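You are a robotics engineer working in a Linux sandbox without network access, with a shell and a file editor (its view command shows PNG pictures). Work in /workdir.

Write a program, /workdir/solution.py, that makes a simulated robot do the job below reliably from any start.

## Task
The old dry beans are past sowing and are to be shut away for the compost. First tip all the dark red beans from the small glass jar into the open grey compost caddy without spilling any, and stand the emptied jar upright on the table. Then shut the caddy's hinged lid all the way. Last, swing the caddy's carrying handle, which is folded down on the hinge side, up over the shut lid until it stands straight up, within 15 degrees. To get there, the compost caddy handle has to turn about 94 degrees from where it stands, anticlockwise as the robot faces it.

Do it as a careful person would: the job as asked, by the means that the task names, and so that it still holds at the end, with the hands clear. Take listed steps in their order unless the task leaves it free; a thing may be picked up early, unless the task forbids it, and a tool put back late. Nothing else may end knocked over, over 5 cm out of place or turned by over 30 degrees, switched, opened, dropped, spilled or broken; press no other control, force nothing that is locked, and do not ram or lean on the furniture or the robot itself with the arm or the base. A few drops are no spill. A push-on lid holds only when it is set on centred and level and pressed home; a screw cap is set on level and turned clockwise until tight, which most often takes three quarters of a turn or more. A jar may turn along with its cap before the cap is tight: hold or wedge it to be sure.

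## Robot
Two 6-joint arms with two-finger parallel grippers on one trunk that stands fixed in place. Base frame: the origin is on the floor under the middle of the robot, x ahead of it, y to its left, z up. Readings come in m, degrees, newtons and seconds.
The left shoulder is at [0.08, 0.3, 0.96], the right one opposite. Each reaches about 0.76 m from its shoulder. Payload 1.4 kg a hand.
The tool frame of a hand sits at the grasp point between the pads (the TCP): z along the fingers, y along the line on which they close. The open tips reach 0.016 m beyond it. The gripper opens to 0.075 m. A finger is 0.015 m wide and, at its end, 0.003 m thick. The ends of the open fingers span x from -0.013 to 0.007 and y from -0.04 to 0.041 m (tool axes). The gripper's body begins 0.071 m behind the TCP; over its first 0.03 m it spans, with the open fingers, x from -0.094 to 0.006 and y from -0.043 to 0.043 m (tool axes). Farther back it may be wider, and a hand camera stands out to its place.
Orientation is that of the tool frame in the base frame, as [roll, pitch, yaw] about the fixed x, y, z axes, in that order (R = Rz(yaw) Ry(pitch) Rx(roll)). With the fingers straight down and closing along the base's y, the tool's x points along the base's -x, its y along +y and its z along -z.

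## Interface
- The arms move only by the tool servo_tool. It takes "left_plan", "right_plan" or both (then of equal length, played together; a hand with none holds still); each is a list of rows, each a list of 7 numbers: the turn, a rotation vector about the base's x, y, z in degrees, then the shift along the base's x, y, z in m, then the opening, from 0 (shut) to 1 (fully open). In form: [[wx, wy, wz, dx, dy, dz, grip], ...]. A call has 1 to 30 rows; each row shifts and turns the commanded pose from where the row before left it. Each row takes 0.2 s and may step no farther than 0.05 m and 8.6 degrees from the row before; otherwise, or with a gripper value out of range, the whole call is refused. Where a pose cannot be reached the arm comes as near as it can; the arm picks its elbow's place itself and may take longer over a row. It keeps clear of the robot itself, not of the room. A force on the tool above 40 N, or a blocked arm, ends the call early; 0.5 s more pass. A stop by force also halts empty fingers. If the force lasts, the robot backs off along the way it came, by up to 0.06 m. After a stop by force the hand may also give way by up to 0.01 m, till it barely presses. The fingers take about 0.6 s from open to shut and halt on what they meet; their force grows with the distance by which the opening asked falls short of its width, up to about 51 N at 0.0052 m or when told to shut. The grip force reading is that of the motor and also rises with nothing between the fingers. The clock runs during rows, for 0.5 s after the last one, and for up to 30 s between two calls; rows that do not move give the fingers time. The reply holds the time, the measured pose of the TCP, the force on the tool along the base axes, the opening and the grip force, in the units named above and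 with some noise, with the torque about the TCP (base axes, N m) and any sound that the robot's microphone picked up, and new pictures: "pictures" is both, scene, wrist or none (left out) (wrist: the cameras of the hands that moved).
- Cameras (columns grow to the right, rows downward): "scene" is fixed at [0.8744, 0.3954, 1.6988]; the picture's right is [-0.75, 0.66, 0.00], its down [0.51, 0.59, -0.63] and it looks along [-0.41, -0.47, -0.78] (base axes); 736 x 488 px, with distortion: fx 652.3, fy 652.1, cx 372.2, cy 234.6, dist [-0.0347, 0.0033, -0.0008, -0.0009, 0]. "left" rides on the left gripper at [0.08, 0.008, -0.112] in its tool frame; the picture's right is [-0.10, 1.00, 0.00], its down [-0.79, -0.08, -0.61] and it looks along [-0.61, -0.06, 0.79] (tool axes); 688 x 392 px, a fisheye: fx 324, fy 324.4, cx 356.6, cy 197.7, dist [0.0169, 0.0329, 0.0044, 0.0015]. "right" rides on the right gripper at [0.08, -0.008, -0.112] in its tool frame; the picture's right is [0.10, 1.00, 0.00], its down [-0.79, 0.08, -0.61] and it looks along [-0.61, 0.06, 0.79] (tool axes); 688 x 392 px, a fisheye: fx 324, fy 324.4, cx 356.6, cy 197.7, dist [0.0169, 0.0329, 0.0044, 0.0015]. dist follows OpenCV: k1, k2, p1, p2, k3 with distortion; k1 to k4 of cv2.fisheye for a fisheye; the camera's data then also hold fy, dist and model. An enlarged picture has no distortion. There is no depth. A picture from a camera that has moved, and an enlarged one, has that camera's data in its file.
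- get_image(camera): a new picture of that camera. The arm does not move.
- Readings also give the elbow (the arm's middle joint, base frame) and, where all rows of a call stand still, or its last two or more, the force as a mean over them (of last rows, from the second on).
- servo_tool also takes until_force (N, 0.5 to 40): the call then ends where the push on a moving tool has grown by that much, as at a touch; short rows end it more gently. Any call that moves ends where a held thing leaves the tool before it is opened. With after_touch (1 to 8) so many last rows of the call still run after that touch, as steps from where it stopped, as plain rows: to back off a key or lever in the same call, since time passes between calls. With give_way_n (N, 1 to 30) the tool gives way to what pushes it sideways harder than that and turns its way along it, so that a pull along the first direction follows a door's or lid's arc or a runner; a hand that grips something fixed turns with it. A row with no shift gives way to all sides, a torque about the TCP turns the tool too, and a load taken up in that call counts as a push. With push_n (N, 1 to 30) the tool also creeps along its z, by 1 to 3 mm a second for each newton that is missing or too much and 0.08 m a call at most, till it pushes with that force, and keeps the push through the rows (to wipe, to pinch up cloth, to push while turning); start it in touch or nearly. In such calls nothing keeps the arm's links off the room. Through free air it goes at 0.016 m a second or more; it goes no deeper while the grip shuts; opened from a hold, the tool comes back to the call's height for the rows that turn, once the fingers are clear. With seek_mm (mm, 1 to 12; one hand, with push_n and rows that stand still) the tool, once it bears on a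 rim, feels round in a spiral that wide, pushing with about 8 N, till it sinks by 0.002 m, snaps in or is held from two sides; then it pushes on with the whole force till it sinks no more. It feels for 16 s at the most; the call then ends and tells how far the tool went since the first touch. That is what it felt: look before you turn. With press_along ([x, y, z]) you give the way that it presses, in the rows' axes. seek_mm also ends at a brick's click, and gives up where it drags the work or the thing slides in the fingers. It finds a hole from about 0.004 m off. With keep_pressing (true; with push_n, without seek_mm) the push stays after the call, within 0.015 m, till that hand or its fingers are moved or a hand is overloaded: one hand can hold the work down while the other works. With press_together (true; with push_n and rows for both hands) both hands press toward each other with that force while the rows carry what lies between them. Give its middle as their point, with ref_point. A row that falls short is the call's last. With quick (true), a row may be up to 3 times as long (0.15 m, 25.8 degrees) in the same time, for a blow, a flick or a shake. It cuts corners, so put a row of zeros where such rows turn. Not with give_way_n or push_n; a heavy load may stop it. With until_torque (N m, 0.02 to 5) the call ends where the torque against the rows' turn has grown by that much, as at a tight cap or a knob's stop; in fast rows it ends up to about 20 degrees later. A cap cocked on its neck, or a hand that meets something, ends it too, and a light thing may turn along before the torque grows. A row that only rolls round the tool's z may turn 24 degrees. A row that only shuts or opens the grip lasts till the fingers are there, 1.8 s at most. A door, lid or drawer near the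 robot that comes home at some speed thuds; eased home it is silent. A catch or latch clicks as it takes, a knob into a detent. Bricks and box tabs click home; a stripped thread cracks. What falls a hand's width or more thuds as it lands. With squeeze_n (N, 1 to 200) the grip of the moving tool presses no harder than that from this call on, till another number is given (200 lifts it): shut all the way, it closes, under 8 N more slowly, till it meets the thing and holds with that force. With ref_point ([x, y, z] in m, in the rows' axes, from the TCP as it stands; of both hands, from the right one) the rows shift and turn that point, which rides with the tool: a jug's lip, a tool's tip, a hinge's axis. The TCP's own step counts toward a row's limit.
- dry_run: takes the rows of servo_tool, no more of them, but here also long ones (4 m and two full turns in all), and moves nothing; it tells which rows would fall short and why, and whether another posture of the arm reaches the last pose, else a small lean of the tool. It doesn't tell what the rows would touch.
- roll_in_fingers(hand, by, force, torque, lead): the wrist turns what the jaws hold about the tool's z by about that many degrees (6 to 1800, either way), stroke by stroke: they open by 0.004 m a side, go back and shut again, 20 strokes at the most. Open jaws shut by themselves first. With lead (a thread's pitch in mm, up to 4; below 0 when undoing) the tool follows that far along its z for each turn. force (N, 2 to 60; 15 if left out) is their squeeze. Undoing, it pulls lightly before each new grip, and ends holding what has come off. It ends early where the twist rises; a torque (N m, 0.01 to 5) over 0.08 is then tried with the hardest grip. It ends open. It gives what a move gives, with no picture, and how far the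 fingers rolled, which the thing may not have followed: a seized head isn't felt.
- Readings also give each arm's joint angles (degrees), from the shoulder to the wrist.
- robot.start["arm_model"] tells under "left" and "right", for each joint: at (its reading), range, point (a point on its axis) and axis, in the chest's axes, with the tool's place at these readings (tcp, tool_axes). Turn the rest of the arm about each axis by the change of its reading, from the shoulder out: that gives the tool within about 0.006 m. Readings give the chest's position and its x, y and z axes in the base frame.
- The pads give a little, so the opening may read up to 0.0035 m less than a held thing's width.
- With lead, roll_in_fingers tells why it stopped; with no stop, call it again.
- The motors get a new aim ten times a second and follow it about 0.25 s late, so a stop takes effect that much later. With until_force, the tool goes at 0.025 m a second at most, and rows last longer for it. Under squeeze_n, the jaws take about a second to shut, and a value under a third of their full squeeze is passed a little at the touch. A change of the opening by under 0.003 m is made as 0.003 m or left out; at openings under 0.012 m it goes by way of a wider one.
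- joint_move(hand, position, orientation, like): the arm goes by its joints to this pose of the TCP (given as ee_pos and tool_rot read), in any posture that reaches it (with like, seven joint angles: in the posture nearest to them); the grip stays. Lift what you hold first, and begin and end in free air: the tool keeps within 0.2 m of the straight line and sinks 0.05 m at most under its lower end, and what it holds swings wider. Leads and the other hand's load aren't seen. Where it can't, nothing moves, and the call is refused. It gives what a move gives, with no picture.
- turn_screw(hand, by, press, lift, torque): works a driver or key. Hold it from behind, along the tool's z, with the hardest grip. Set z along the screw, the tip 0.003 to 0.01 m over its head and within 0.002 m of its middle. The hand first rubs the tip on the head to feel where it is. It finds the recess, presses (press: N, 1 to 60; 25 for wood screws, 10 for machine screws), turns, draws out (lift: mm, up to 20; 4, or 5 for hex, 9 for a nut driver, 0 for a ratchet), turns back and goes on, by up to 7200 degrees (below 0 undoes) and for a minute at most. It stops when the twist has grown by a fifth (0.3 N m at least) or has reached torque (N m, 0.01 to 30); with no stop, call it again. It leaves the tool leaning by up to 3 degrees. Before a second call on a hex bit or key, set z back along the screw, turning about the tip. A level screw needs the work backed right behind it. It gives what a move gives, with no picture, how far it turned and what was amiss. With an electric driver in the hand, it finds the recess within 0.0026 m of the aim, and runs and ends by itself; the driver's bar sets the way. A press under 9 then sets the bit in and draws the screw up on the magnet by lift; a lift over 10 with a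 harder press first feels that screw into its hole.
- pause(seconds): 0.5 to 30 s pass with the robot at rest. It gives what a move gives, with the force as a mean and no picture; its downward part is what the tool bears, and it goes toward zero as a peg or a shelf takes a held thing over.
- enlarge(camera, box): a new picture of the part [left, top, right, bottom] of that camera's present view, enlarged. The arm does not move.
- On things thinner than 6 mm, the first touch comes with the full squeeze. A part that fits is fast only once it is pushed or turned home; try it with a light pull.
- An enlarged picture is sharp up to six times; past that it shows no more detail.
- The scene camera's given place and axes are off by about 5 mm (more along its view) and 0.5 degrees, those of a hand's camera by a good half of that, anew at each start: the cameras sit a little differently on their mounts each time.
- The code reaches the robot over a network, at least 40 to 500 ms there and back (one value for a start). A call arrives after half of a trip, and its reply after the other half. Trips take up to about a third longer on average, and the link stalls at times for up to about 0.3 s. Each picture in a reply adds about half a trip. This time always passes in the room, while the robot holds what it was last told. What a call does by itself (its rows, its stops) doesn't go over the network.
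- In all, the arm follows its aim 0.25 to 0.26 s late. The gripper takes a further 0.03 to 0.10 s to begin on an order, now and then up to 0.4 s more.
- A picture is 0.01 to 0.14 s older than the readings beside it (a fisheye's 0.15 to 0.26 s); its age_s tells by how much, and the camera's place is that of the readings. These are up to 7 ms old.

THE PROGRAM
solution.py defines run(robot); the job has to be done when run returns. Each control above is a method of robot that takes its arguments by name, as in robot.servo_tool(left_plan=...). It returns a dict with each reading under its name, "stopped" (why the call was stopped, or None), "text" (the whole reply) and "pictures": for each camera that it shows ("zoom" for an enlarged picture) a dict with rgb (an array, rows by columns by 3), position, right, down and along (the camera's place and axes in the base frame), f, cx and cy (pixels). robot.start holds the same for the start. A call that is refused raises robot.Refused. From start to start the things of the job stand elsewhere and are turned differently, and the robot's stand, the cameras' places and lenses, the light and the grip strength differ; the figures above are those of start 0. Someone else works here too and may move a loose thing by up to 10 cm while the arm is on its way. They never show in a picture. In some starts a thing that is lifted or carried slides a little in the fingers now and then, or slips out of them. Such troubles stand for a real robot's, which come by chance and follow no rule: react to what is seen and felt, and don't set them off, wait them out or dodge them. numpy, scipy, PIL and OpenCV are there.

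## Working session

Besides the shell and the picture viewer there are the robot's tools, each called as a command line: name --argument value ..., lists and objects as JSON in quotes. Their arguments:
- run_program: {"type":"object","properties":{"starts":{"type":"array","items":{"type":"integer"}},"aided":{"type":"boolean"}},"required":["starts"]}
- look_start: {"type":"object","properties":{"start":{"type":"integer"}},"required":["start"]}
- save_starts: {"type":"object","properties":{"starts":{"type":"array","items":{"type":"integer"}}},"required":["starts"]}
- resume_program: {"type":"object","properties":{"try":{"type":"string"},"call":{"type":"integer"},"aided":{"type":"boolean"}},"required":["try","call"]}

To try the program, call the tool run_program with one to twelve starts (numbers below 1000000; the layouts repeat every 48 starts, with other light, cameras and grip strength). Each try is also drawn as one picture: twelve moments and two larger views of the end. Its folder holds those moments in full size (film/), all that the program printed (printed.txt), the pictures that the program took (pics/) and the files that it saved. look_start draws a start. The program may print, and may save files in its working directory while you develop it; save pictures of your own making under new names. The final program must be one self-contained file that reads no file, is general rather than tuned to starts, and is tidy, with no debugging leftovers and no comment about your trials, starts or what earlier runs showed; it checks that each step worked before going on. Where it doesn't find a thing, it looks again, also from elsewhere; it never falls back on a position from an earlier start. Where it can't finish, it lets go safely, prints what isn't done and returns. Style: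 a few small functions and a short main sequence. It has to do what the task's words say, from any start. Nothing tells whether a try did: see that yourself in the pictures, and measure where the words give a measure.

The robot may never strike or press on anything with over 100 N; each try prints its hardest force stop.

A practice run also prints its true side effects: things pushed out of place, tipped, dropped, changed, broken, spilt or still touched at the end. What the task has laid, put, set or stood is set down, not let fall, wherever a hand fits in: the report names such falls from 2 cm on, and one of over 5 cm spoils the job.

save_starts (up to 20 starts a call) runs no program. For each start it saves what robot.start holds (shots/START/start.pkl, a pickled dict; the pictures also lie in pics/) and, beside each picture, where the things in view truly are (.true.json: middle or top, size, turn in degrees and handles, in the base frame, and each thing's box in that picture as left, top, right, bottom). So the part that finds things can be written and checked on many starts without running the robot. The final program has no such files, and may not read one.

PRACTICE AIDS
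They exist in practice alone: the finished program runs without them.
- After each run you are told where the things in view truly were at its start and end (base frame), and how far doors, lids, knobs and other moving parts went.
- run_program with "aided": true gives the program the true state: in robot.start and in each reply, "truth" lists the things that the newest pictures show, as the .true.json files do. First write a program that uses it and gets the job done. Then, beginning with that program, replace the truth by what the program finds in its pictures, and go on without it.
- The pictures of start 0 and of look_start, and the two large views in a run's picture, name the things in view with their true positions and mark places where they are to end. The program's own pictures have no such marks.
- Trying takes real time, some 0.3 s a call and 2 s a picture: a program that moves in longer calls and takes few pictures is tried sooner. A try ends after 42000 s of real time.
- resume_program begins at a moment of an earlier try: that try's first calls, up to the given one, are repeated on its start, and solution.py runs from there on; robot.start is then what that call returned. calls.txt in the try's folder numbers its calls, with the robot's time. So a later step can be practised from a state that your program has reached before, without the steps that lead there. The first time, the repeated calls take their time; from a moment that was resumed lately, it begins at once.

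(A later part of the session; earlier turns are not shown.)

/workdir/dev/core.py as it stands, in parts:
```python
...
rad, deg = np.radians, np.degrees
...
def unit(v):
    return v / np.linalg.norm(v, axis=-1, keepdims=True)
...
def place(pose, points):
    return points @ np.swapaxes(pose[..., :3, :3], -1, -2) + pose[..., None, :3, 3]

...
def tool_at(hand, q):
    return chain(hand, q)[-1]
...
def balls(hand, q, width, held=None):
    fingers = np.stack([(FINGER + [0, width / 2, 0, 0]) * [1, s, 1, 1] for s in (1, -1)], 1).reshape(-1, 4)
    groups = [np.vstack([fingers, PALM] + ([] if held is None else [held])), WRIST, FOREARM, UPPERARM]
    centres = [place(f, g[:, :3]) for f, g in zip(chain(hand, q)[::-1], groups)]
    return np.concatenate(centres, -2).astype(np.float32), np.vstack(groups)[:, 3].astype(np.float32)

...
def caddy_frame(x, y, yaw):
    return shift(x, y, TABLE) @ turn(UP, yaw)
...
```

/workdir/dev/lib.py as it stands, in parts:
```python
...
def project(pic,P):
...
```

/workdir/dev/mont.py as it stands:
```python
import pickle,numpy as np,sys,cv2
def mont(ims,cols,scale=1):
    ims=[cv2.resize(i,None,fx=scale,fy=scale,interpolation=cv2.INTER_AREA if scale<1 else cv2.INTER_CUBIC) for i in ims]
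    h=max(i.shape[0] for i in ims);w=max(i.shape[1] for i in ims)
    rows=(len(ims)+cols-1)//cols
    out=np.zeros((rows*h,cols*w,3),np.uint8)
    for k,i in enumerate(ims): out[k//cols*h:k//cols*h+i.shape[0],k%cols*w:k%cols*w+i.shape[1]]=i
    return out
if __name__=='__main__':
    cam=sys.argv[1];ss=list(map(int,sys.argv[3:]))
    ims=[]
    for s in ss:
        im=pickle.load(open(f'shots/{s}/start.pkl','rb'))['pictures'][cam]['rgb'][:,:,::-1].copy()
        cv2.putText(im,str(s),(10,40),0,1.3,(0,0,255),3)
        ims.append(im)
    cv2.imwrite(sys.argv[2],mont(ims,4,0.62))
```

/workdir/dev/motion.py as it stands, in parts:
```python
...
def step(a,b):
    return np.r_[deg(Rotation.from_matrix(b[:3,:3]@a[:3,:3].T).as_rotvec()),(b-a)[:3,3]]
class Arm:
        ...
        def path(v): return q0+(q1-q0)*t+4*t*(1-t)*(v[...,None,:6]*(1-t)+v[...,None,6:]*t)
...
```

```bash
cd /workdir/dev; python -c "
import pickle,numpy as np
from motion import *
np.set_printoptions(precision=1,suppress=True,linewidth=170)
for s in (0,8,15):
    o=np.array(pickle.load(open(f'../runs/016_start{s}/out.pkl','rb')))
    C,M=tool_at('right',o[:,0]),tool_at('right',o[:,1])
    E=np.array([step(a,b) for a,b in zip(C,M)])*[1,1,1,1e3,1e3,1e3]
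    print(s,E[0],E.mean(0),E.std(0))
    if s==0:
        for k in range(1,19): print(deg(o[k,0]),E[k],deg(o[k,0]-o[k,1]))
"
```

```text
0 [-1.4 -2.6 -0.2 -2.7  1.  17. ] [-0.1 -0.   0.  -0.9  0.  -0.1] [0.4 1.  0.4 2.3 2.8 9.4]
[-20.   33.3  59.3  16.2  27.  -64.1] [-0.  -0.4 -0.1 -1.   2.1  3.2] [-0.2  0.6 -0.6  0.5  0.3 -0.2]
[-18.5  33.   57.4  17.7  26.1 -66.1] [ 0.2 -0.4 -0.1 -0.8 -0.9  4.7] [ 0.1  0.1  0.5 -0.1 -0.1 -0.4]
[-19.7  32.3  56.6  15.7  26.9 -67.4] [ 0.1  0.9  0.3  2.2  4.2 -4.3] [-0.5 -0.6  0.8 -1.1  0.2  0.1]
[-21.1  33.2  57.2  18.2  25.5 -66.9] [-0.5 -0.8  0.6  1.   3.   8.5] [-0.2 -0.   1.2 -0.4 -0.3  0.3]
[-23.4  33.5  55.7  19.4  25.2 -65.2] [-0.3 -0.6  0.6  1.6  3.7  4.1] [-0.3  0.   0.3  0.2 -0.2  0.2]
[-21.3  34.8  54.4  21.4  25.7 -67.3] [-0.2 -0.4 -0.5 -3.1 -3.9  5. ] [ 0.4  0.5 -0.1 -0.   0.2  0. ]
[-20.   44.4  47.   13.8  17.2 -55.5] [-0.1  0.3  0.1 -3.5 -0.5 -0.6] [ 0.2  1.  -1.6  0.3 -0.3  0.2]
[-22.2  43.1  46.2  14.   18.9 -53.7] [ -0.2   1.2   0.2   2.1   2.6 -12.3] [-0.4 -0.3 -1.3  0.4  0.3  0.6]
[-23.9  45.2  48.6  13.5  17.6 -55.9] [-0.2 -1.2  0.3 -0.5  3.  11.7] [-0.2  0.8  0.2  0.3 -0.2 -0.2]
[-22.1  42.9  50.7  15.7  19.3 -56.7] [ 0.3  0.3 -0.6  0.6 -7.5 -9.9] [ 0.6 -0.9 -0.3  0.9 -0.1 -0.2]
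[-21.8  45.   51.3  14.7  20.2 -54.9] [-0.6 -0.4 -0.5 -2.8 -5.1  6.6] [ 0.4  0.4  0.3 -0.4  0.2  0.4]
[-21.   43.8  51.7  13.   21.3 -56.8] [ 0.5  0.6 -0.4 -0.4 -5.2 -4.7] [ 0.5 -0.8  0.8 -0.6 -0.1 -0.2]
[-20.   42.5  47.6  26.2  -4.1  66.1] [-0.4 -0.4  0.3  1.  -0.3 -4.6] [ 0.   0.5 -2.3  2.3 -0.2  0.4]
[-22.5  41.7  48.3  26.6  -3.3  64.2] [  0.4   0.4  -0.2   1.4   1.4 -10.3] [-0.2  0.  -2.   1.5  0.3 -0.4]
[-23.7  43.5  49.6  25.   -5.5  62.3] [-0.3 -1.2  0.4 -1.9  2.7 10.5] [-0.1  1.5 -1.2  0.9 -0.4 -0.1]
[-23.2  42.8  48.7  24.1  -4.5  60.8] [-0.   0.  -0.2 -3.2 -1.1  1.1] [ 0.2  0.9 -1.2  0.3  0.1  0. ]
[-25.2  44.4  51.1  25.9  -5.9  61.1] [-0.4 -0.9  0.8 -0.7  2.2  9.4] [ 0.   1.  -0.4  0.4 -0.7  0.4]
[-26.5  42.4  51.9  23.9  -7.3  60.6] [ 0.7  0.8  0.5  2.   2.5 -7.5] [-0.2 -0.9  0.5 -0.7 -0.4 -0.1]
8 [-1.3 -3.2  0.1 -2.4  0.8 20.5] [-0.1 -0.   0.  -0.9  0.1  0.5] [0.5 1.1 0.3 1.9 2.1 9.4]
15 [-1.2 -2.4 -0.1 -3.1  1.  16.8] [-0.   0.1 -0.  -1.3  0.4 -0.8] [0.4 1.  0.3 1.9 2.6 9.6]
```

```bash
cd /workdir/dev; cat > t8.py <<'E'
from core import *
import pickle,itertools
L=pickle.load(open('layouts.pkl','rb'))
cams=[]
for s in range(60):
    p=pickle.load(open(f'../shots/{s}/start.pkl','rb'))['pictures']['scene']; cams.append(p['position'])
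cams=np.array(cams); print(cams[:24].round(2).tolist()); print(cams[48:].round(2).tolist())
def occ(hand,q):
    C,R=balls(hand,q,.075); out=[]
    for s in range(60):
        l=L[s%48]; c=caddy_frame(*l['caddy'])
        P=np.vstack([place(c,np.array([[x,y,z] for x in(-.1,.1) for y in(-.11,.11) for z in(0,.19)]+[[0,.11,.29],[0,-.11,.29],[.15,.1,.37],[.15,-.1,.37]])),[*l['jar'],.77]])
        d=unit(P-cams[s]); w=C-cams[s]; t=w@d.T; dist=np.linalg.norm(w[:,None]-t[...,None]*d,axis=-1)-R[:,None]
        out.append((dist.min(0)<0).sum())
    return np.array(out)
for q in [(0,27,93,60),(30,-55,120,30),(0,-55,120,30),(60,-55,120,30),(60,-30,90,40),(90,-30,90,40),(90,0,90,40),(30,-70,150,10),(0,-75,160,0),(45,-75,160,0),(90,-75,160,0)]:
    print(q,tool_at('left',rad(q+(0,0)))[:3,3].round(2),[(int((o>0).sum()),int(o.sum())) for o in (occ('left',rad(q+(0,0))),occ('right',rad((-q[0],)+q[1:]+(0,0))))])
E
python t8.py
```

```text
[[0.87, 0.4, 1.7], [0.96, 0.43, 1.62], [0.79, 0.96, 1.72], [0.91, 0.41, 1.63], [1.02, 0.41, 1.6], [0.41, -0.48, 1.74], [1.34, 0.45, 1.81], [0.94, -0.29, 1.67], [1.17, 0.42, 1.88], [0.8, -0.69, 1.56], [0.82, 0.61, 1.53], [0.58, 0.59, 1.68], [0.7, 0.55, 1.56], [1.55, 0.45, 2.1], [0.61, -0.52, 1.66], [0.68, -0.47, 1.7], [0.95, -0.4, 1.64], [0.55, -0.62, 1.69], [0.5, -0.71, 1.5], [1.06, -0.28, 1.57], [1.07, -0.33, 1.64], [0.78, -0.63, 1.6], [1.64, -0.89, 2.0], [0.88, -0.51, 1.72]]
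[[0.83, 0.39, 1.72], [1.05, 0.5, 1.99], [0.84, 0.51, 1.64], [1.09, 0.18, 1.59], [0.83, 0.53, 1.62], [0.95, 0.31, 1.67], [1.03, -0.87, 1.78], [0.1, -0.38, 1.7], [1.03, 0.26, 1.58], [0.34, 0.49, 1.73], [0.7, 0.45, 1.74], [0.75, 0.45, 1.74]]
(0, 27, 93, 60) [0.4  0.3  0.88] [(29, 40), (14, 21)]
(30, -55, 120, 30) [0.26 0.42 1.2 ] [(0, 0), (1, 2)]
(0, -55, 120, 30) [0.3 0.3 1.2] [(0, 0), (1, 2)]
(60, -55, 120, 30) [0.18 0.5  1.2 ] [(0, 0), (0, 0)]
(60, -30, 90, 40) [0.21 0.56 1.28] [(0, 0), (0, 0)]
(90, -30, 90, 40) [0.06 0.6  1.28] [(0, 0), (0, 0)]
(90, 0, 90, 40) [0.06 0.72 1.1 ] [(0, 0), (0, 0)]
(30, -70, 150, 10) [0.27 0.42 1.11] [(0, 0), (0, 0)]
(0, -75, 160, 0) [0.31 0.3  1.09] [(2, 2), (0, 0)]
(45, -75, 160, 0) [0.23 0.47 1.09] [(0, 0), (0, 0)]
(90, -75, 160, 0) [0.06 0.55 1.09] [(0, 0), (0, 0)]
```

```bash
cd /workdir/dev; cat v2.py; python -c "
import pickle,cv2,numpy as np
from mont import mont
from lib import project
L=pickle.load(open('layouts.pkl','rb'))
ims=[]
for s in (0,2,5,7,11,13,14,19,22,25,27,30,32,36,40,43,47,55,57,58):
    p=pickle.load(open(f'../shots/{s}/start.pkl','rb'))['pictures']['scene']; l=L[s%48]
    c=np.r_[(np.array(l['caddy'][:2])*2+l['jar'])/3,.88]; u=project(p,c); r=p['f']*.3/np.linalg.norm(c-p['position'])
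    M=np.array([[190/r,0,190-190/r*u[0]],[0,190/r,190-190/r*u[1]]])
    im=cv2.warpAffine(p['rgb'][:,:,::-1].copy(),M,(380,380),flags=cv2.INTER_CUBIC); cv2.putText(im,'%d %.1f'%(s,190/r),(5,25),0,.8,(0,0,255),2); ims.append(im)
cv2.imwrite('v.png',mont(ims,5))
"
```

```text
from lib import *
from mont import mont
def rrect(hx,hy,r,n=6):
    a=np.linspace(0,np.pi/2,n); P=[]
    for k,(sx,sy) in enumerate([(1,1),(-1,1),(-1,-1),(1,-1)]):
        P+=list(np.c_[sx*(hx-r)+r*np.cos(a+k*np.pi/2),sy*(hy-r)+r*np.sin(a+k*np.pi/2)])
    return np.array(P+[P[0]])
def model():
    C=[]
    for hx,hy,r,z in [(.095,.108,.032,.185),(.086,.099,.024,.188),(.075,.088,.028,0)]:
        p=rrect(hx,hy,r); C.append(np.c_[p,np.full(len(p),z)])
    a=np.radians(108); l=np.array([-np.cos(a),0,np.sin(a)]); n=np.array([np.sin(a),0,np.cos(a)])
    p=rrect(.095,.108,.032)
    for t in (0,.012): C.append(np.array([.095,0,.189])+(p[:,:1]+.095)*l+p[:,1:]*np.array([0,1,0])+t*n)
    b=np.radians(-94); r=np.array([-np.sin(b),0,np.cos(b)])
    C.append(np.array([[0,0,.16]+k*r+[0,y,0] for k,y in [(0,.113),(.112,.113),(.127,.098),(.127,-.098),(.112,-.113),(0,-.113)]]))
    return C
if __name__=='__main__':
  ims=[]
  for s in [14,15,33,43]:
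    o=pickle.load(open(f'../runs/008_start{s}/out.pkl','rb'))
    c=thing(o,'compost caddy'); y=np.radians(c['yaw']+90); R=Rot.from_rotvec([0,0,y]).as_matrix()
    z=o['zoom']; im=z['rgb'][:,:,::-1].copy(); im=cv2.resize(im,None,fx=1.5,fy=1.5,interpolation=cv2.INTER_CUBIC)
    for P in model():
        uv=(project(z,P@R.T+[*c['centre'][:2],.74])+.5)*1.5-.5
        cv2.polylines(im,[(uv*16).astype(np.int32)],False,(0,0,255),1,cv2.LINE_AA,4)
    ims.append(im[:,220:900])
  cv2.imwrite('v.png',mont(ims,2))
```

View /workdir/dev/v.png

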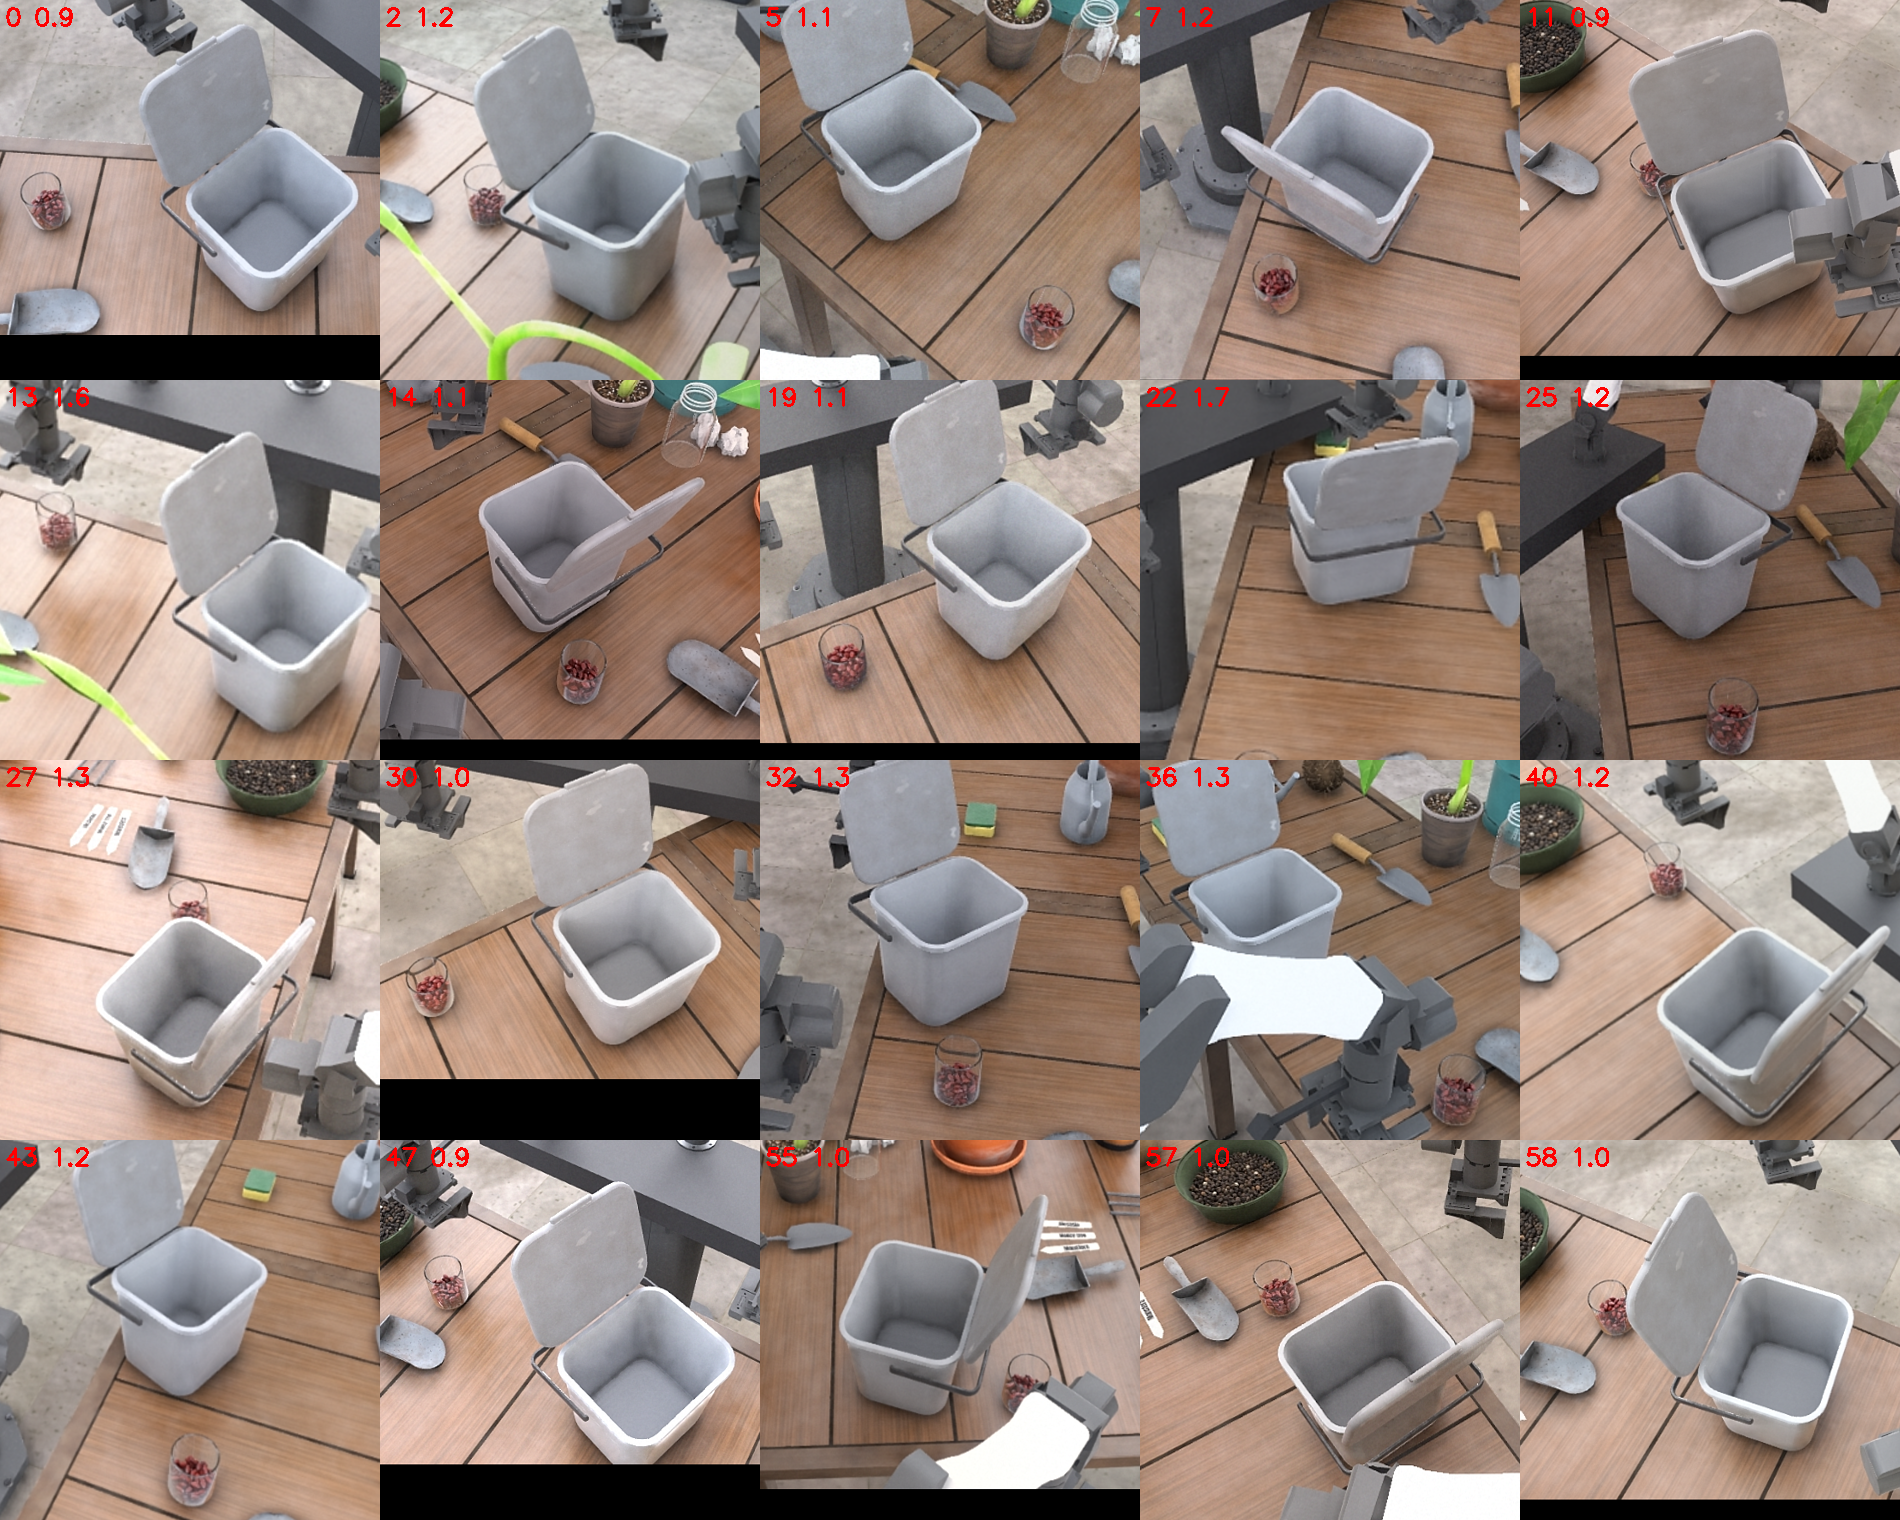

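```bash
mkdir -p /workdir/dev/src; cd /workdir/dev/src; cat > a_base.py <<'E'
"""Tip the beans into the compost caddy, shut its lid and stand its handle up."""
import cv2
import numpy as np
from scipy.spatial.transform import Rotation

X, Y, UP = np.eye(3)
rad = np.radians
RNG = np.random.default_rng(0)

# The things of the job (m). The caddy's frame stands on the table, with x toward the lid's hinge.
TABLE = 0.74
JAR_R, JAR_H = 0.033, 0.085
RIM, HINGE, PIVOT = 0.188, (0.095, 0, 0.189), (0, 0, 0.16)
HANDLE_R, HANDLE_W, HANDLE_BEND = 0.127, 0.112, 0.015
LID_OPEN, HANDLE_DOWN = rad(108), rad(-94)

# The arms. A posture is (base yaw, shoulder, elbow, wrist pitch, wrist yaw, roll).
BASE = {"left": np.array([0.06, 0.3, 0.96]), "right": np.array([0.06, -0.3, 0.96])}
PARK = {"left": rad([45, -60, 130, 25, 0, 0]), "right": rad([-45, -60, 130, 25, 0, 0])}
OFFSET, UPPER, FORE, LINK, CRANK = 0.02, 0.264, 0.2522, 0.074, rad(13.76)
TCP = np.array([0.044, 0, 0.1663])
LOW, HIGH = rad([-140, -88, 18, -88, -88, -118]), rad([140, 118, 175, 88, 88, 118])
STIFFNESS = np.array([80, 80, 80, 10, 10, 10])
OPEN = 0.075


class Stuck(Exception):
    """The job can't go on; the message says why."""


# ---------------------------------------------------------------- poses (4 x 4, any number at once)

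def dot(a, b):
    return (a * b).sum(-1)


def unit(v):
    return v / (np.linalg.norm(v, axis=-1, keepdims=True) + 1e-12)


def frame(position=(0, 0, 0), axes=np.eye(3)):
    position, axes = np.asarray(position, float), np.asarray(axes, float)
    pose = np.zeros(np.broadcast_shapes(position.shape[:-1], axes.shape[:-2]) + (4, 4))
    pose[..., :3, :3], pose[..., :3, 3], pose[..., 3, 3] = axes, position, 1
    return pose


def shift(x=0, y=0, z=0):
    return frame(np.stack(np.broadcast_arrays(x, y, z), -1))


def turn(axis, angle):
    angle = np.asarray(angle, float)[..., None, None]
    k = np.cross(np.eye(3), axis)
    return frame(axes=np.eye(3) + np.sin(angle) * k + (1 - np.cos(angle)) * (k @ k))


def inverse(pose):
    axes = np.swapaxes(pose[..., :3, :3], -1, -2)
    return frame(-(axes @ pose[..., :3, 3:])[..., 0], axes)


def place(pose, points):
    return points @ np.swapaxes(pose[..., :3, :3], -1, -2) + pose[..., None, :3, 3]


def apart(a, b):
    return np.linalg.norm((a - b)[..., :3, 3], axis=-1)


def row(a, b):
    """The turn (degrees) and shift that lead from pose a to pose b."""
    return np.r_[Rotation.from_matrix(b[:3, :3] @ a[:3, :3].T).as_rotvec(degrees=True), (b - a)[:3, 3]]


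LEVEL = frame(axes=np.array([-UP, Y, X]).T)


def search(cost, low, high, chains=4, rounds=40, seeds=400, brood=32):
    """The cheapest point of a box and its cost, by an evolution strategy; cost rates many points at once."""
    low, span, n = np.array(low, float), np.subtract(high, low), len(low)

    def rate(points):
        return cost(low + span * points.reshape(-1, n)).reshape(points.shape[:-1])

    pool = RNG.random((chains, seeds, n))
    mean = pool[np.arange(chains), rate(pool).argmin(1)]
    spread = np.tile(0.01 * np.eye(n), (chains, 1, 1))
    for _ in range(rounds):
        steps = RNG.normal(size=(chains, brood, n)) @ np.linalg.cholesky(spread).swapaxes(1, 2)
        trial = np.clip(mean[:, None] + steps, 0, 1)
        trial[:, 0] = mean
        elite = np.take_along_axis(trial, rate(trial).argsort(1)[:, :brood // 4, None], 1)
        moves = elite - mean[:, None]
        spread = 0.75 * spread + moves.swapaxes(1, 2) @ moves / brood + 1e-9 * np.eye(n)
        mean = elite.mean(1)
    costs = rate(mean)
    return low + span * mean[costs.argmin()], costs.min()


# ---------------------------------------------------------------- the arm's model

def chain(hand, q):
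    """The frames of upper arm, forearm, wrist and tool in posture q."""
    upper = frame(BASE[hand]) @ turn(UP, q[..., 0]) @ shift(OFFSET) @ turn(Y, q[..., 1])
    fore = upper @ shift(z=UPPER) @ turn(Y, q[..., 2] - CRANK)
    wrist = fore @ shift(z=FORE) @ turn(Y, q[..., 3] + CRANK) @ shift(z=LINK)
    return upper, fore, wrist, wrist @ turn(X, -q[..., 4]) @ turn(UP, q[..., 5]) @ frame(TCP)


def tool_at(hand, q):
    return chain(hand, q)[-1]


def solve(hand, pose):
    """The posture for a tool pose, and how much reach is left there."""
    x, z = pose[..., :3, 0], pose[..., :3, 2]
    wrist = pose[..., :3, 3] - pose[..., :3, :3] @ TCP - BASE[hand]
    out = unit(wrist * [1, 1, 0])
    pitch = np.arctan2(-z[..., 2], dot(z, out)) + np.pi / 2
    under = np.cos(pitch)[..., None] * out - np.sin(pitch)[..., None] * UP
    r, h = dot(wrist, out) - OFFSET - LINK * np.sin(pitch), wrist[..., 2] - LINK * np.cos(pitch)
    bend = np.arccos(np.clip((r * r + h * h - UPPER**2 - FORE**2) / (2 * UPPER * FORE), -1, np.cos(rad(6))))
    lean = np.arctan2(r, h) - np.arctan2(FORE * np.sin(bend), UPPER + FORE * np.cos(bend))
    q = [np.arctan2(wrist[..., 1], wrist[..., 0]), lean, bend + CRANK, pitch - lean - bend - CRANK,
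         np.arcsin(np.clip(dot(z, np.cross(UP, out)), -1, 1)), np.arctan2(dot(x, np.cross(z, under)), dot(x, under))]
    return np.stack(q, -1), UPPER + FORE - np.hypot(r, h)


def posture(hand, pose):
    return solve(hand, pose)[0]


# Balls (x, y, z, radius) that fill each part in its own frame.
FINGER = np.array([[0, 1, 10, 5], [-8, 2, 4, 5], [1, 3, -4, 6], [-14, 4, -8, 7], [-2, 6, -18, 8], [-22, 7, -22, 9],
                   [-6, 10, -36, 12], [-34, 11, -38, 13], [-10, 15, -58, 18], [-44, 15, -58, 18], [-78, 16, -64, 18]]) / 1e3
PALM = np.array([[x, y, -83, 17] for x in (-8, -44, -80) for y in (-32, 0, 32)] + [[-44, 0, z, 33] for z in (-112, -145, -178)]
                + [[-82, 0, -110, 20], [5, 0, -128, 14], [30, 0, -128, 14], [55, 0, -128, 14], [88, 0, -123, 19]]) / 1e3
WRIST = np.array([[-64, 0, 0, 42], [-10, 0, -72, 48], [-50, 0, -60, 36]]) / 1e3
FOREARM = np.array([[0, 0, 0, 48], [-25, 0, 50, 42], [-22, 0, 100, 38], [-15, 0, 150, 38], [-8, 0, 200, 38]]) / 1e3
UPPERARM = np.array([[0, 0, z, 42] for z in (90, 150, 210)]) / 1e3
TIPS = 16


def hand_balls(width, jar=None):
    """The balls of the hand, the fingertips' first, and of a jar held at that pose in the tool frame."""
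    fingers = np.stack([(FINGER + [0, width / 2, 0, 0]) * [1, side, 1, 1] for side in (1, -1)], 1).reshape(-1, 4)
    held = [] if jar is None else [np.c_[place(jar, np.outer([0.015, 0.07], UP)), [0.036, 0.036]]]
    return np.vstack([fingers, PALM, *held])


def arm_balls(hand, q, shape):
    parts = [UPPERARM, FOREARM, WRIST, shape][::-1]
    centres = [place(pose, part[:, :3]) for pose, part in zip(chain(hand, q)[::-1], parts)]
    return np.concatenate(centres, -2).astype(np.float32), np.vstack(parts)[:, 3].astype(np.float32)


# ---------------------------------------------------------------- the room's model

def slab(pose, half, corner=0.0):
    """A solid: a box about a pose, its upright edges rounded."""
    return inverse(pose).astype(np.float32), np.float32(half), np.float32(corner)


def distance(points, solid):
    to_local, half, corner = solid
    d = np.abs(place(to_local, points)) - half
    a, b, up = d[..., 0] + corner, d[..., 1] + corner, d[..., 2]
    flat = np.hypot(np.maximum(a, 0), np.maximum(b, 0)) + np.minimum(np.maximum(a, b), 0) - corner
    return np.hypot(np.maximum(flat, 0), np.maximum(up, 0)) + np.minimum(np.maximum(flat, up), 0)


def standing(x, y, yaw=0):
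    return shift(x, y, TABLE) @ turn(UP, yaw)


def lid_frame(caddy, angle):
    return caddy @ frame(HINGE) @ turn(Y, angle)


def handle_frame(caddy, angle):
    return caddy @ frame(PIVOT) @ turn(Y, -angle)


def body_solids(caddy):
    return [slab(caddy @ shift(z=RIM / 2), (0.095, 0.108, RIM / 2), 0.032)]


def lid_solids(caddy, angle):
    return [slab(lid_frame(caddy, angle) @ shift(-0.098, 0, 0.006), (0.098, 0.108, 0.007), 0.032)]


def handle_solids(caddy, angle):
    return [slab(handle_frame(caddy, angle) @ shift(z=HANDLE_R / 2), (0.006, HANDLE_W + 0.003, HANDLE_R / 2 + 0.003))]


def jar_solids(jar):
    return [slab(jar @ shift(z=JAR_H / 2), (JAR_R, JAR_R, JAR_H / 2), JAR_R)]


TABLE_TOP = slab(shift(z=TABLE - 0.5), (3, 3, 0.5))
TRUNK = [slab(shift(0.02, 0, 0.84), (0.11, 0.42, 0.04)), slab(shift(z=1.4), (0.04, 0.04, 0.5), 0.04)]
PLANTS = slab(shift(0.6, 0.92, 0.5), (1, 0.5, 0.47))
E
cat > b_vision.py <<'E'
from a_base import *


# ---------------------------------------------------------------- seeing

class View:
    """A picture, with its camera and the maps that the models are matched against."""

    def __init__(self, picture, blockers=()):
        self.picture, self.blockers = picture, blockers
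        self.eye = np.array(picture["position"], float)
        self.axes = np.array([picture["right"], picture["down"], picture["along"]], float)
        rgb = cv2.GaussianBlur(picture["rgb"].astype(np.float32), (0, 0), 1.0)
        r, g, b = cv2.split(rgb)
        self.red = np.clip(((r - g - 2 * np.maximum(g - b, 0)) / (r + 20) - 0.1) / 0.15, 0, 1)
        self.grey = np.clip((0.24 - (rgb.max(2) - rgb.min(2)) / rgb.max(2).clip(1)) / 0.08, 0, 1)
        self.light = np.log(rgb.mean(2) + 10)
        self.edges = self.edge_distances(np.dstack([self.light, 2 * np.log((r + 10) / (b + 10))]))

    @staticmethod
    def edge_distances(layers):
        """For eight directions, how far each pixel is from an edge that runs that way."""
        dx, dy = cv2.Sobel(layers, -1, 1, 0), cv2.Sobel(layers, -1, 0, 1)
        best = np.hypot(dx, dy).argmax(2)[..., None]
        dx, dy = (np.take_along_axis(d, best, 2)[..., 0] * 1000 for d in (dx, dy))
        edge = cv2.Canny(dx.astype(np.int16), dy.astype(np.int16), 90, 180, L2gradient=True) > 0
        way = np.arctan2(dx, -dy)
        along = [edge & (np.abs(np.sin(way - k * np.pi / 8)) < 0.33) for k in range(8)]
        return np.stack([cv2.distanceTransform((~a).astype(np.uint8), cv2.DIST_L2, 5) for a in along], -1)

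    def project(self, points):
        p = self.picture
        x, y, z = np.moveaxis((points - self.eye) @ self.axes.T, -1, 0)
        r = np.hypot(x, y) + 1e-9
        if p.get("model") == "fisheye":
            angle = np.arctan2(r, z)
            scale = angle * np.polyval([*p["dist"][::-1], 1], np.minimum(angle, 1.3) ** 2) / r
        else:
            z = np.maximum(z, 1e-3)
            scale = np.polyval([*p.get("dist", [0, 0])[1::-1], 1], np.minimum(r / z, 1) ** 2) / z
        return p["cx"] + p["f"] * x * scale, p["cy"] + p.get("fy", p["f"]) * y * scale

    def pick(self, layer, pixels, *more, outside=0.0):
        u, v = (np.rint(c).astype(int) for c in pixels)
        rows, columns = layer.shape[:2]
        inside = (u >= 0) & (u < columns) & (v >= 0) & (v < rows)
        return np.where(inside, layer[(v.clip(0, rows - 1), u.clip(0, columns - 1), *more)], outside)

    def pixels_per_metre(self, point):
        return self.picture["f"] / np.linalg.norm(point - self.eye)

    def shows(self, points, solids=()):
        """Which points lie in the picture, and behind neither the robot nor the solids."""
        way = unit(self.eye - points)
        seen = self.pick(self.light, self.project(points)) > 0
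        reach = np.linalg.norm(self.eye - points, axis=-1, keepdims=True)
        for centres, radii in self.blockers:
            offsets = centres - points[:, None]
            along = np.clip(dot(offsets, way[:, None]), 0, reach)
            seen &= (np.linalg.norm(offsets - along[..., None] * way[:, None], axis=-1) > radii).all(1)
        ray = points[:, None] + np.minimum(np.arange(0.008, 0.35, 0.008), reach)[..., None] * way[:, None]
        for solid in solids:
            seen &= distance(ray, solid).min(1) > 0
        return seen

    def match(self, poses, dashes, tolerance):
        """For each pose, the share of a model's dashes that lie on edges of the picture."""
        (u, v), (u2, v2) = (self.project(place(poses, dashes[:, end])) for end in (0, 1))
        way = np.rint(np.arctan2(v2 - v, u2 - u) * 8 / np.pi).astype(int) % 8
        off = self.pick(self.edges, (u, v), way, outside=99)
        scale = tolerance * self.pixels_per_metre(poses[..., :3, 3].reshape(-1, 3).mean(0))
        return (1 / (1 + (off / scale) ** 2)).sum(-1) / max(len(dashes), 20)

    def mean(self, layer, poses, points):
        return self.pick(layer, self.project(place(poses, points))).mean(-1)


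def ring(half_x, half_y, corner, z):
    """A closed, level, rounded rectangle."""
    angles = np.concatenate([np.linspace(k, k + 1, 7) for k in range(4)]) * np.pi / 2
    signs = np.repeat([[1, 1], [-1, 1], [-1, -1], [1, -1]], 7, 0)
    flat = signs * [half_x - corner, half_y - corner] + corner * np.c_[np.cos(angles), np.sin(angles)]
    return np.c_[np.vstack([flat, flat[:1]]), np.full(29, z)]


def contour(eye, *rings):
    """The outline, seen from the eye, of the convex body that the rings span."""
    cloud = np.vstack(rings)
    ahead = unit(cloud.mean(0) - eye)
    side = unit(np.cross(ahead, UP))
    flat = (cloud - eye) @ np.array([side, np.cross(ahead, side)]).T / dot(cloud - eye, ahead)[:, None]
    corners = cv2.convexHull(flat.astype(np.float32), returnPoints=False)[:, 0]
    return cloud[np.r_[corners, corners[0]]]


def dashed(lines, spacing):
    """Evenly spaced short dashes, each a pair of points, along some lines."""
    dashes = []
    for line in lines:
        run = np.r_[0, np.cumsum(np.linalg.norm(np.diff(line, axis=0), axis=1))]
        at = np.arange(spacing / 3, run[-1] - 0.002, spacing)[:, None] + [0, 0.002]
        dashes.append(np.stack([np.interp(at, run, c) for c in line.T], -1))
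    return np.vstack(dashes)


def caddy_dashes(view, caddy, lid, spacing):
    """The edges of the caddy's body and lid that show in this view, in the caddy's frame."""
    eye = place(inverse(caddy), view.eye[None])[0]
    cover = lid_frame(frame(), lid) @ shift(-0.095)
    lines = [contour(eye, ring(0.075, 0.088, 0.026, 0.002), ring(0.089, 0.102, 0.028, 0.178)),
             contour(eye, place(cover, ring(0.095, 0.108, 0.032, 0.001)), place(cover, ring(0.093, 0.106, 0.032, 0.009))),
             contour(eye, ring(0.095, 0.108, 0.032, 0.179), ring(0.095, 0.108, 0.032, 0.186)), ring(0.086, 0.099, 0.024, RIM)]
    solids = [slab(caddy @ shift(z=0.09), (0.07, 0.083, 0.09), 0.026), slab(caddy @ shift(z=0.176), (0.089, 0.102, 0.009), 0.03),
              slab(caddy @ cover @ shift(z=0.005), (0.091, 0.104, 0.006), 0.032)]
    dashes = dashed(lines, spacing)
    return dashes[view.shows(place(caddy, dashes[:, 0]), solids)]


def spot_caddy(view, lid):
    """The likeliest pose of the caddy anywhere on the table before the robot."""
    x, y = (c.ravel() for c in np.meshgrid(np.arange(0.25, 0.85, 0.012), np.arange(-0.5, 0.5, 0.012)))
    inner = np.vstack([ring(0.06, 0.06, 0.06, z)[:28:4] for z in (0.03, 0.1, 0.17)])
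    grey = view.mean(view.grey, standing(x, y), inner)
    likely = np.argsort(-grey)[:max(200, (grey > 0.9).sum())]
    x, y, best = x[likely], y[likely], []
    bare = View.__new__(View); bare.__dict__.update(view.__dict__, blockers=())
    for yaw in rad(np.arange(0, 360, 10)):
        poses = standing(x, y, yaw)
        scores = view.match(poses, caddy_dashes(bare, standing(0.55, 0, yaw), lid, 0.02), 0.006)
        best.append((scores.max(), poses[scores.argmax()]))
    best.sort(key=lambda found: -found[0])
    return [fit_caddy(view, pose, lid, 0.02) for _, pose in best[:6]]


def fit_caddy(view, caddy, lid, slack):
    """The caddy's pose near a guess, and how well it matches."""
    for reach, tolerance in ((slack, 0.005), (0.006, 0.002)):
        dashes = caddy_dashes(view, caddy, lid, 0.012)
        box = np.array([reach, reach, 8 * reach])
        v, cost = search(lambda v: -view.match(caddy @ shift(*v.T[:2]) @ turn(UP, v[:, 2]), dashes, tolerance),
                         -box, box, chains=1, rounds=12)
        caddy = caddy @ shift(*v[:2]) @ turn(UP, v[2])
    return caddy, -cost
E
cat > ../e1.py <<'E'
import sys,pickle,time; sys.path.insert(0,'/workdir/dev/src')
from b_vision import *
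np.set_printoptions(precision=2,suppress=True,linewidth=170)
L=pickle.load(open('/workdir/dev/layouts.pkl','rb'))
def start_view(s):
    d=pickle.load(open(f'/workdir/shots/{s}/start.pkl','rb'))
    B=[arm_balls(h,posture(h,frame(d[h+'_ee_pos'],Rotation.from_euler('xyz',d[h+'_tool_rot'],degrees=True).as_matrix())),hand_balls(OPEN)) for h in BASE]
    return View(d['pictures']['scene'],B)
def err(a,b):
    r=row(b,a); return np.r_[r[3:5]*1000,r[2]]
if __name__=='__main__':
  for s in range(int(sys.argv[1]),60,2):
    t=time.time(); v=start_view(s); c=standing(*L[s%48]['caddy'])
    F=sorted(spot_caddy(v,LID_OPEN),key=lambda f:-f[1]); b=F[0]
    wrong=[f[1] for f in F if abs(row(b[0],f[0])[2])>15 or apart(b[0],f[0])>.02]
    print(s,err(b[0],c).round(1),'%.2f'%b[1],'wrong %.2f'%max(wrong+[0]),'%.1fs'%(time.time()-t))
E
cd ..; export OMP_NUM_THREADS=1 OPENBLAS_NUM_THREADS=1; python e1.py 0 > a.txt & python e1.py 1 > b.txt; wait; sort -n a.txt b.txt | paste - - 
```

```text
0 [10.8  8.5  0.3] 0.61 wrong 0.55 1.8s	1 [ 5.8 -3.6 -0.1] 0.62 wrong 0.53 1.8s
2 [ 5.8 -5.5  0.2] 0.59 wrong 0.48 2.2s	3 [0.9 2.9 1. ] 0.65 wrong 0.51 1.4s
4 [-1.6  3.8 -0.2] 0.62 wrong 0.56 1.5s	5 [-3.2  4.9 -0.6] 0.58 wrong 0.48 0.6s
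6 [ 6.4 -3.4  0.5] 0.62 wrong 0.49 1.6s	7 [ 2.6 -7.4  0.2] 0.60 wrong 0.46 1.0s
8 [ 4.4 -0.3 -0.1] 0.60 wrong 0.51 1.3s	9 [-11.9  -6.3   1. ] 0.59 wrong 0.48 0.9s
10 [ 3.6 -1.2 -0.4] 0.64 wrong 0.55 1.5s	11 [-7.9  3.5  1.4] 0.66 wrong 0.64 1.5s
12 [ 1.7 -7.5  0.8] 0.62 wrong 0.56 1.3s	13 [-6.1 10.8 -1.1] 0.56 wrong 0.51 1.3s
14 [-7.4  4.3  0.7] 0.66 wrong 0.43 0.6s	15 [-4.2 -9.4 -0.1] 0.55 wrong 0.44 0.8s
16 [4.6 6.1 1. ] 0.58 wrong 0.43 1.4s	17 [-11.8  -5.1   0.6] 0.64 wrong 0.57 0.9s
18 [-2.9  2.6 -1.3] 0.56 wrong 0.49 0.8s	19 [13.1 -1.7  0.5] 0.62 wrong 0.58 1.5s
20 [ 2.1  6.3 -0.7] 0.58 wrong 0.50 1.3s	21 [ 9.1  3.7 -0.8] 0.61 wrong 0.45 0.6s
22 [  5.6 -12.9   1.4] 0.57 wrong 0.38 1.0s	23 [-5.1 -0.8 -0.9] 0.62 wrong 0.50 1.2s
24 [-4.2 -9.1 -0.6] 0.62 wrong 0.55 0.8s	25 [ -2.  -10.8  -0.6] 0.58 wrong 0.49 0.8s
26 [-2.7  2.9 -0. ] 0.55 wrong 0.49 1.2s	27 [ 3.3 10.4  0.3] 0.64 wrong 0.50 1.1s
28 [-3.6 -0.8  0.2] 0.68 wrong 0.47 1.3s	29 [ 8.   7.2 -1.7] 0.53 wrong 0.44 0.9s
30 [  3.2 -12.8   1.2] 0.60 wrong 0.56 1.1s	31 [-15.2   1.8  -0.4] 0.62 wrong 0.45 1.3s
32 [ 1.1 -4.4 -1.3] 0.55 wrong 0.48 1.2s	33 [-5.4 -2.7  1. ] 0.53 wrong 0.43 0.7s
34 [-2.   6.6  0.8] 0.65 wrong 0.53 1.2s	35 [ 1.  -8.2 -0.4] 0.67 wrong 0.51 0.9s
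36 [-8.1  3.3  0. ] 0.54 wrong 0.41 0.9s	37 [-4.4 -3.9 -0. ] 0.61 wrong 0.52 1.0s
38 [-10.8  -5.4  -0.1] 0.56 wrong 0.49 1.2s	39 [ 3.3 -1.7 -0.6] 0.60 wrong 0.54 1.2s
40 [-12.7  -5.5   0.4] 0.71 wrong 0.39 0.5s	41 [ 0.4 -2.4  0.1] 0.60 wrong 0.55 1.0s
42 [12.6 -2.   0.5] 0.62 wrong 0.50 1.2s	43 [ 1.3 -5.2  0. ] 0.61 wrong 0.49 1.5s
44 [ 7.2 -1.3  0.6] 0.65 wrong 0.32 1.3s	45 [ -1.1 -10.7  -0.7] 0.62 wrong 0.52 1.2s
46 [ -3.1 -20.8   0.9] 0.69 wrong 0.58 0.9s	47 [-1.  -7.2  0.2] 0.68 wrong 0.61 1.2s
48 [ 1.4  9.7 -0.2] 0.60 wrong 0.54 1.4s	49 [-1.9 -0.4  0.4] 0.61 wrong 0.54 1.6s
50 [ 1.9 -3.9 -0.7] 0.59 wrong 0.54 1.8s	51 [-16.8  -3.4  -0.1] 0.57 wrong 0.48 1.6s
52 [ -0.8 -10.4   0.1] 0.67 wrong 0.59 1.4s	53 [ 0.5  6.3 -0.8] 0.64 wrong 0.53 1.2s
54 [-162.1 -303.8 -147.4] 0.33 wrong 0.32 0.6s	55 [5.8 0.8 1.1] 0.63 wrong 0.53 0.5s
56 [ 1.4 -4.7  0.1] 0.64 wrong 0.59 1.3s	57 [ 0.2 -5.8  1.1] 0.62 wrong 0.48 0.9s
58 [-5.9 -0.1 -0.1] 0.64 wrong 0.49 1.4s	59 [-3.1 -3.3  0.6] 0.66 wrong 0.61 1.7s
```

```bash
cd /workdir/dev; cat > e2.py <<'E'
from e1 import *
from mont import mont
from lib import thing
def draw(v,pose,dashes,k=1.5,edges=False):
    im=v.picture['rgb'][:,:,::-1].copy()
    if edges: im[v.edges.min(2)==0]=(0,160,0)
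    im=cv2.resize(im,None,fx=k,fy=k,interpolation=cv2.INTER_CUBIC)
    for u,w in zip(*v.project(place(pose,dashes[:,0]))): cv2.circle(im,(int((u+.5)*k),int((w+.5)*k)),1,(0,0,255),-1)
    return im
if __name__=='__main__':
  ims=[]
  for s in [14,15,33,43]:
    o=pickle.load(open(f'../runs/008_start{s}/out.pkl','rb')); v=View(o['zoom']); c=standing(*L[s]['caddy'])
    f,sc=fit_caddy(v,c,LID_OPEN,.02); print(s,err(f,c),sc)
    ims.append(draw(v,f,caddy_dashes(v,f,LID_OPEN,.004),1.3,True)[:,170:800])
  v=start_view(54); c=standing(*L[6]['caddy']); f,sc=fit_caddy(v,c,LID_OPEN,.02); print(sc)
  ims.append(draw(v,f,caddy_dashes(v,f,LID_OPEN,.004),1.3,True)[:,170:800]); ims.append(cv2.resize(np.dstack([v.grey,v.grey,np.maximum(v.grey,v.red)])*255,None,fx=1.3,fy=1.3).astype(np.uint8)[:,170:800])
  cv2.imwrite('v.png',mont(ims,3))
E
python e2.py
```

```text
14 [-6.9911  4.08    0.6063] 0.7521924083040957
15 [ -3.5951 -10.4974  -0.5488] 0.6877294748189616
33 [-4.5748 -2.6622  0.6235] 0.722321611823344
43 [ 3.4282 -7.6453  0.1236] 0.7673856670613287
0.28816488520164535
```

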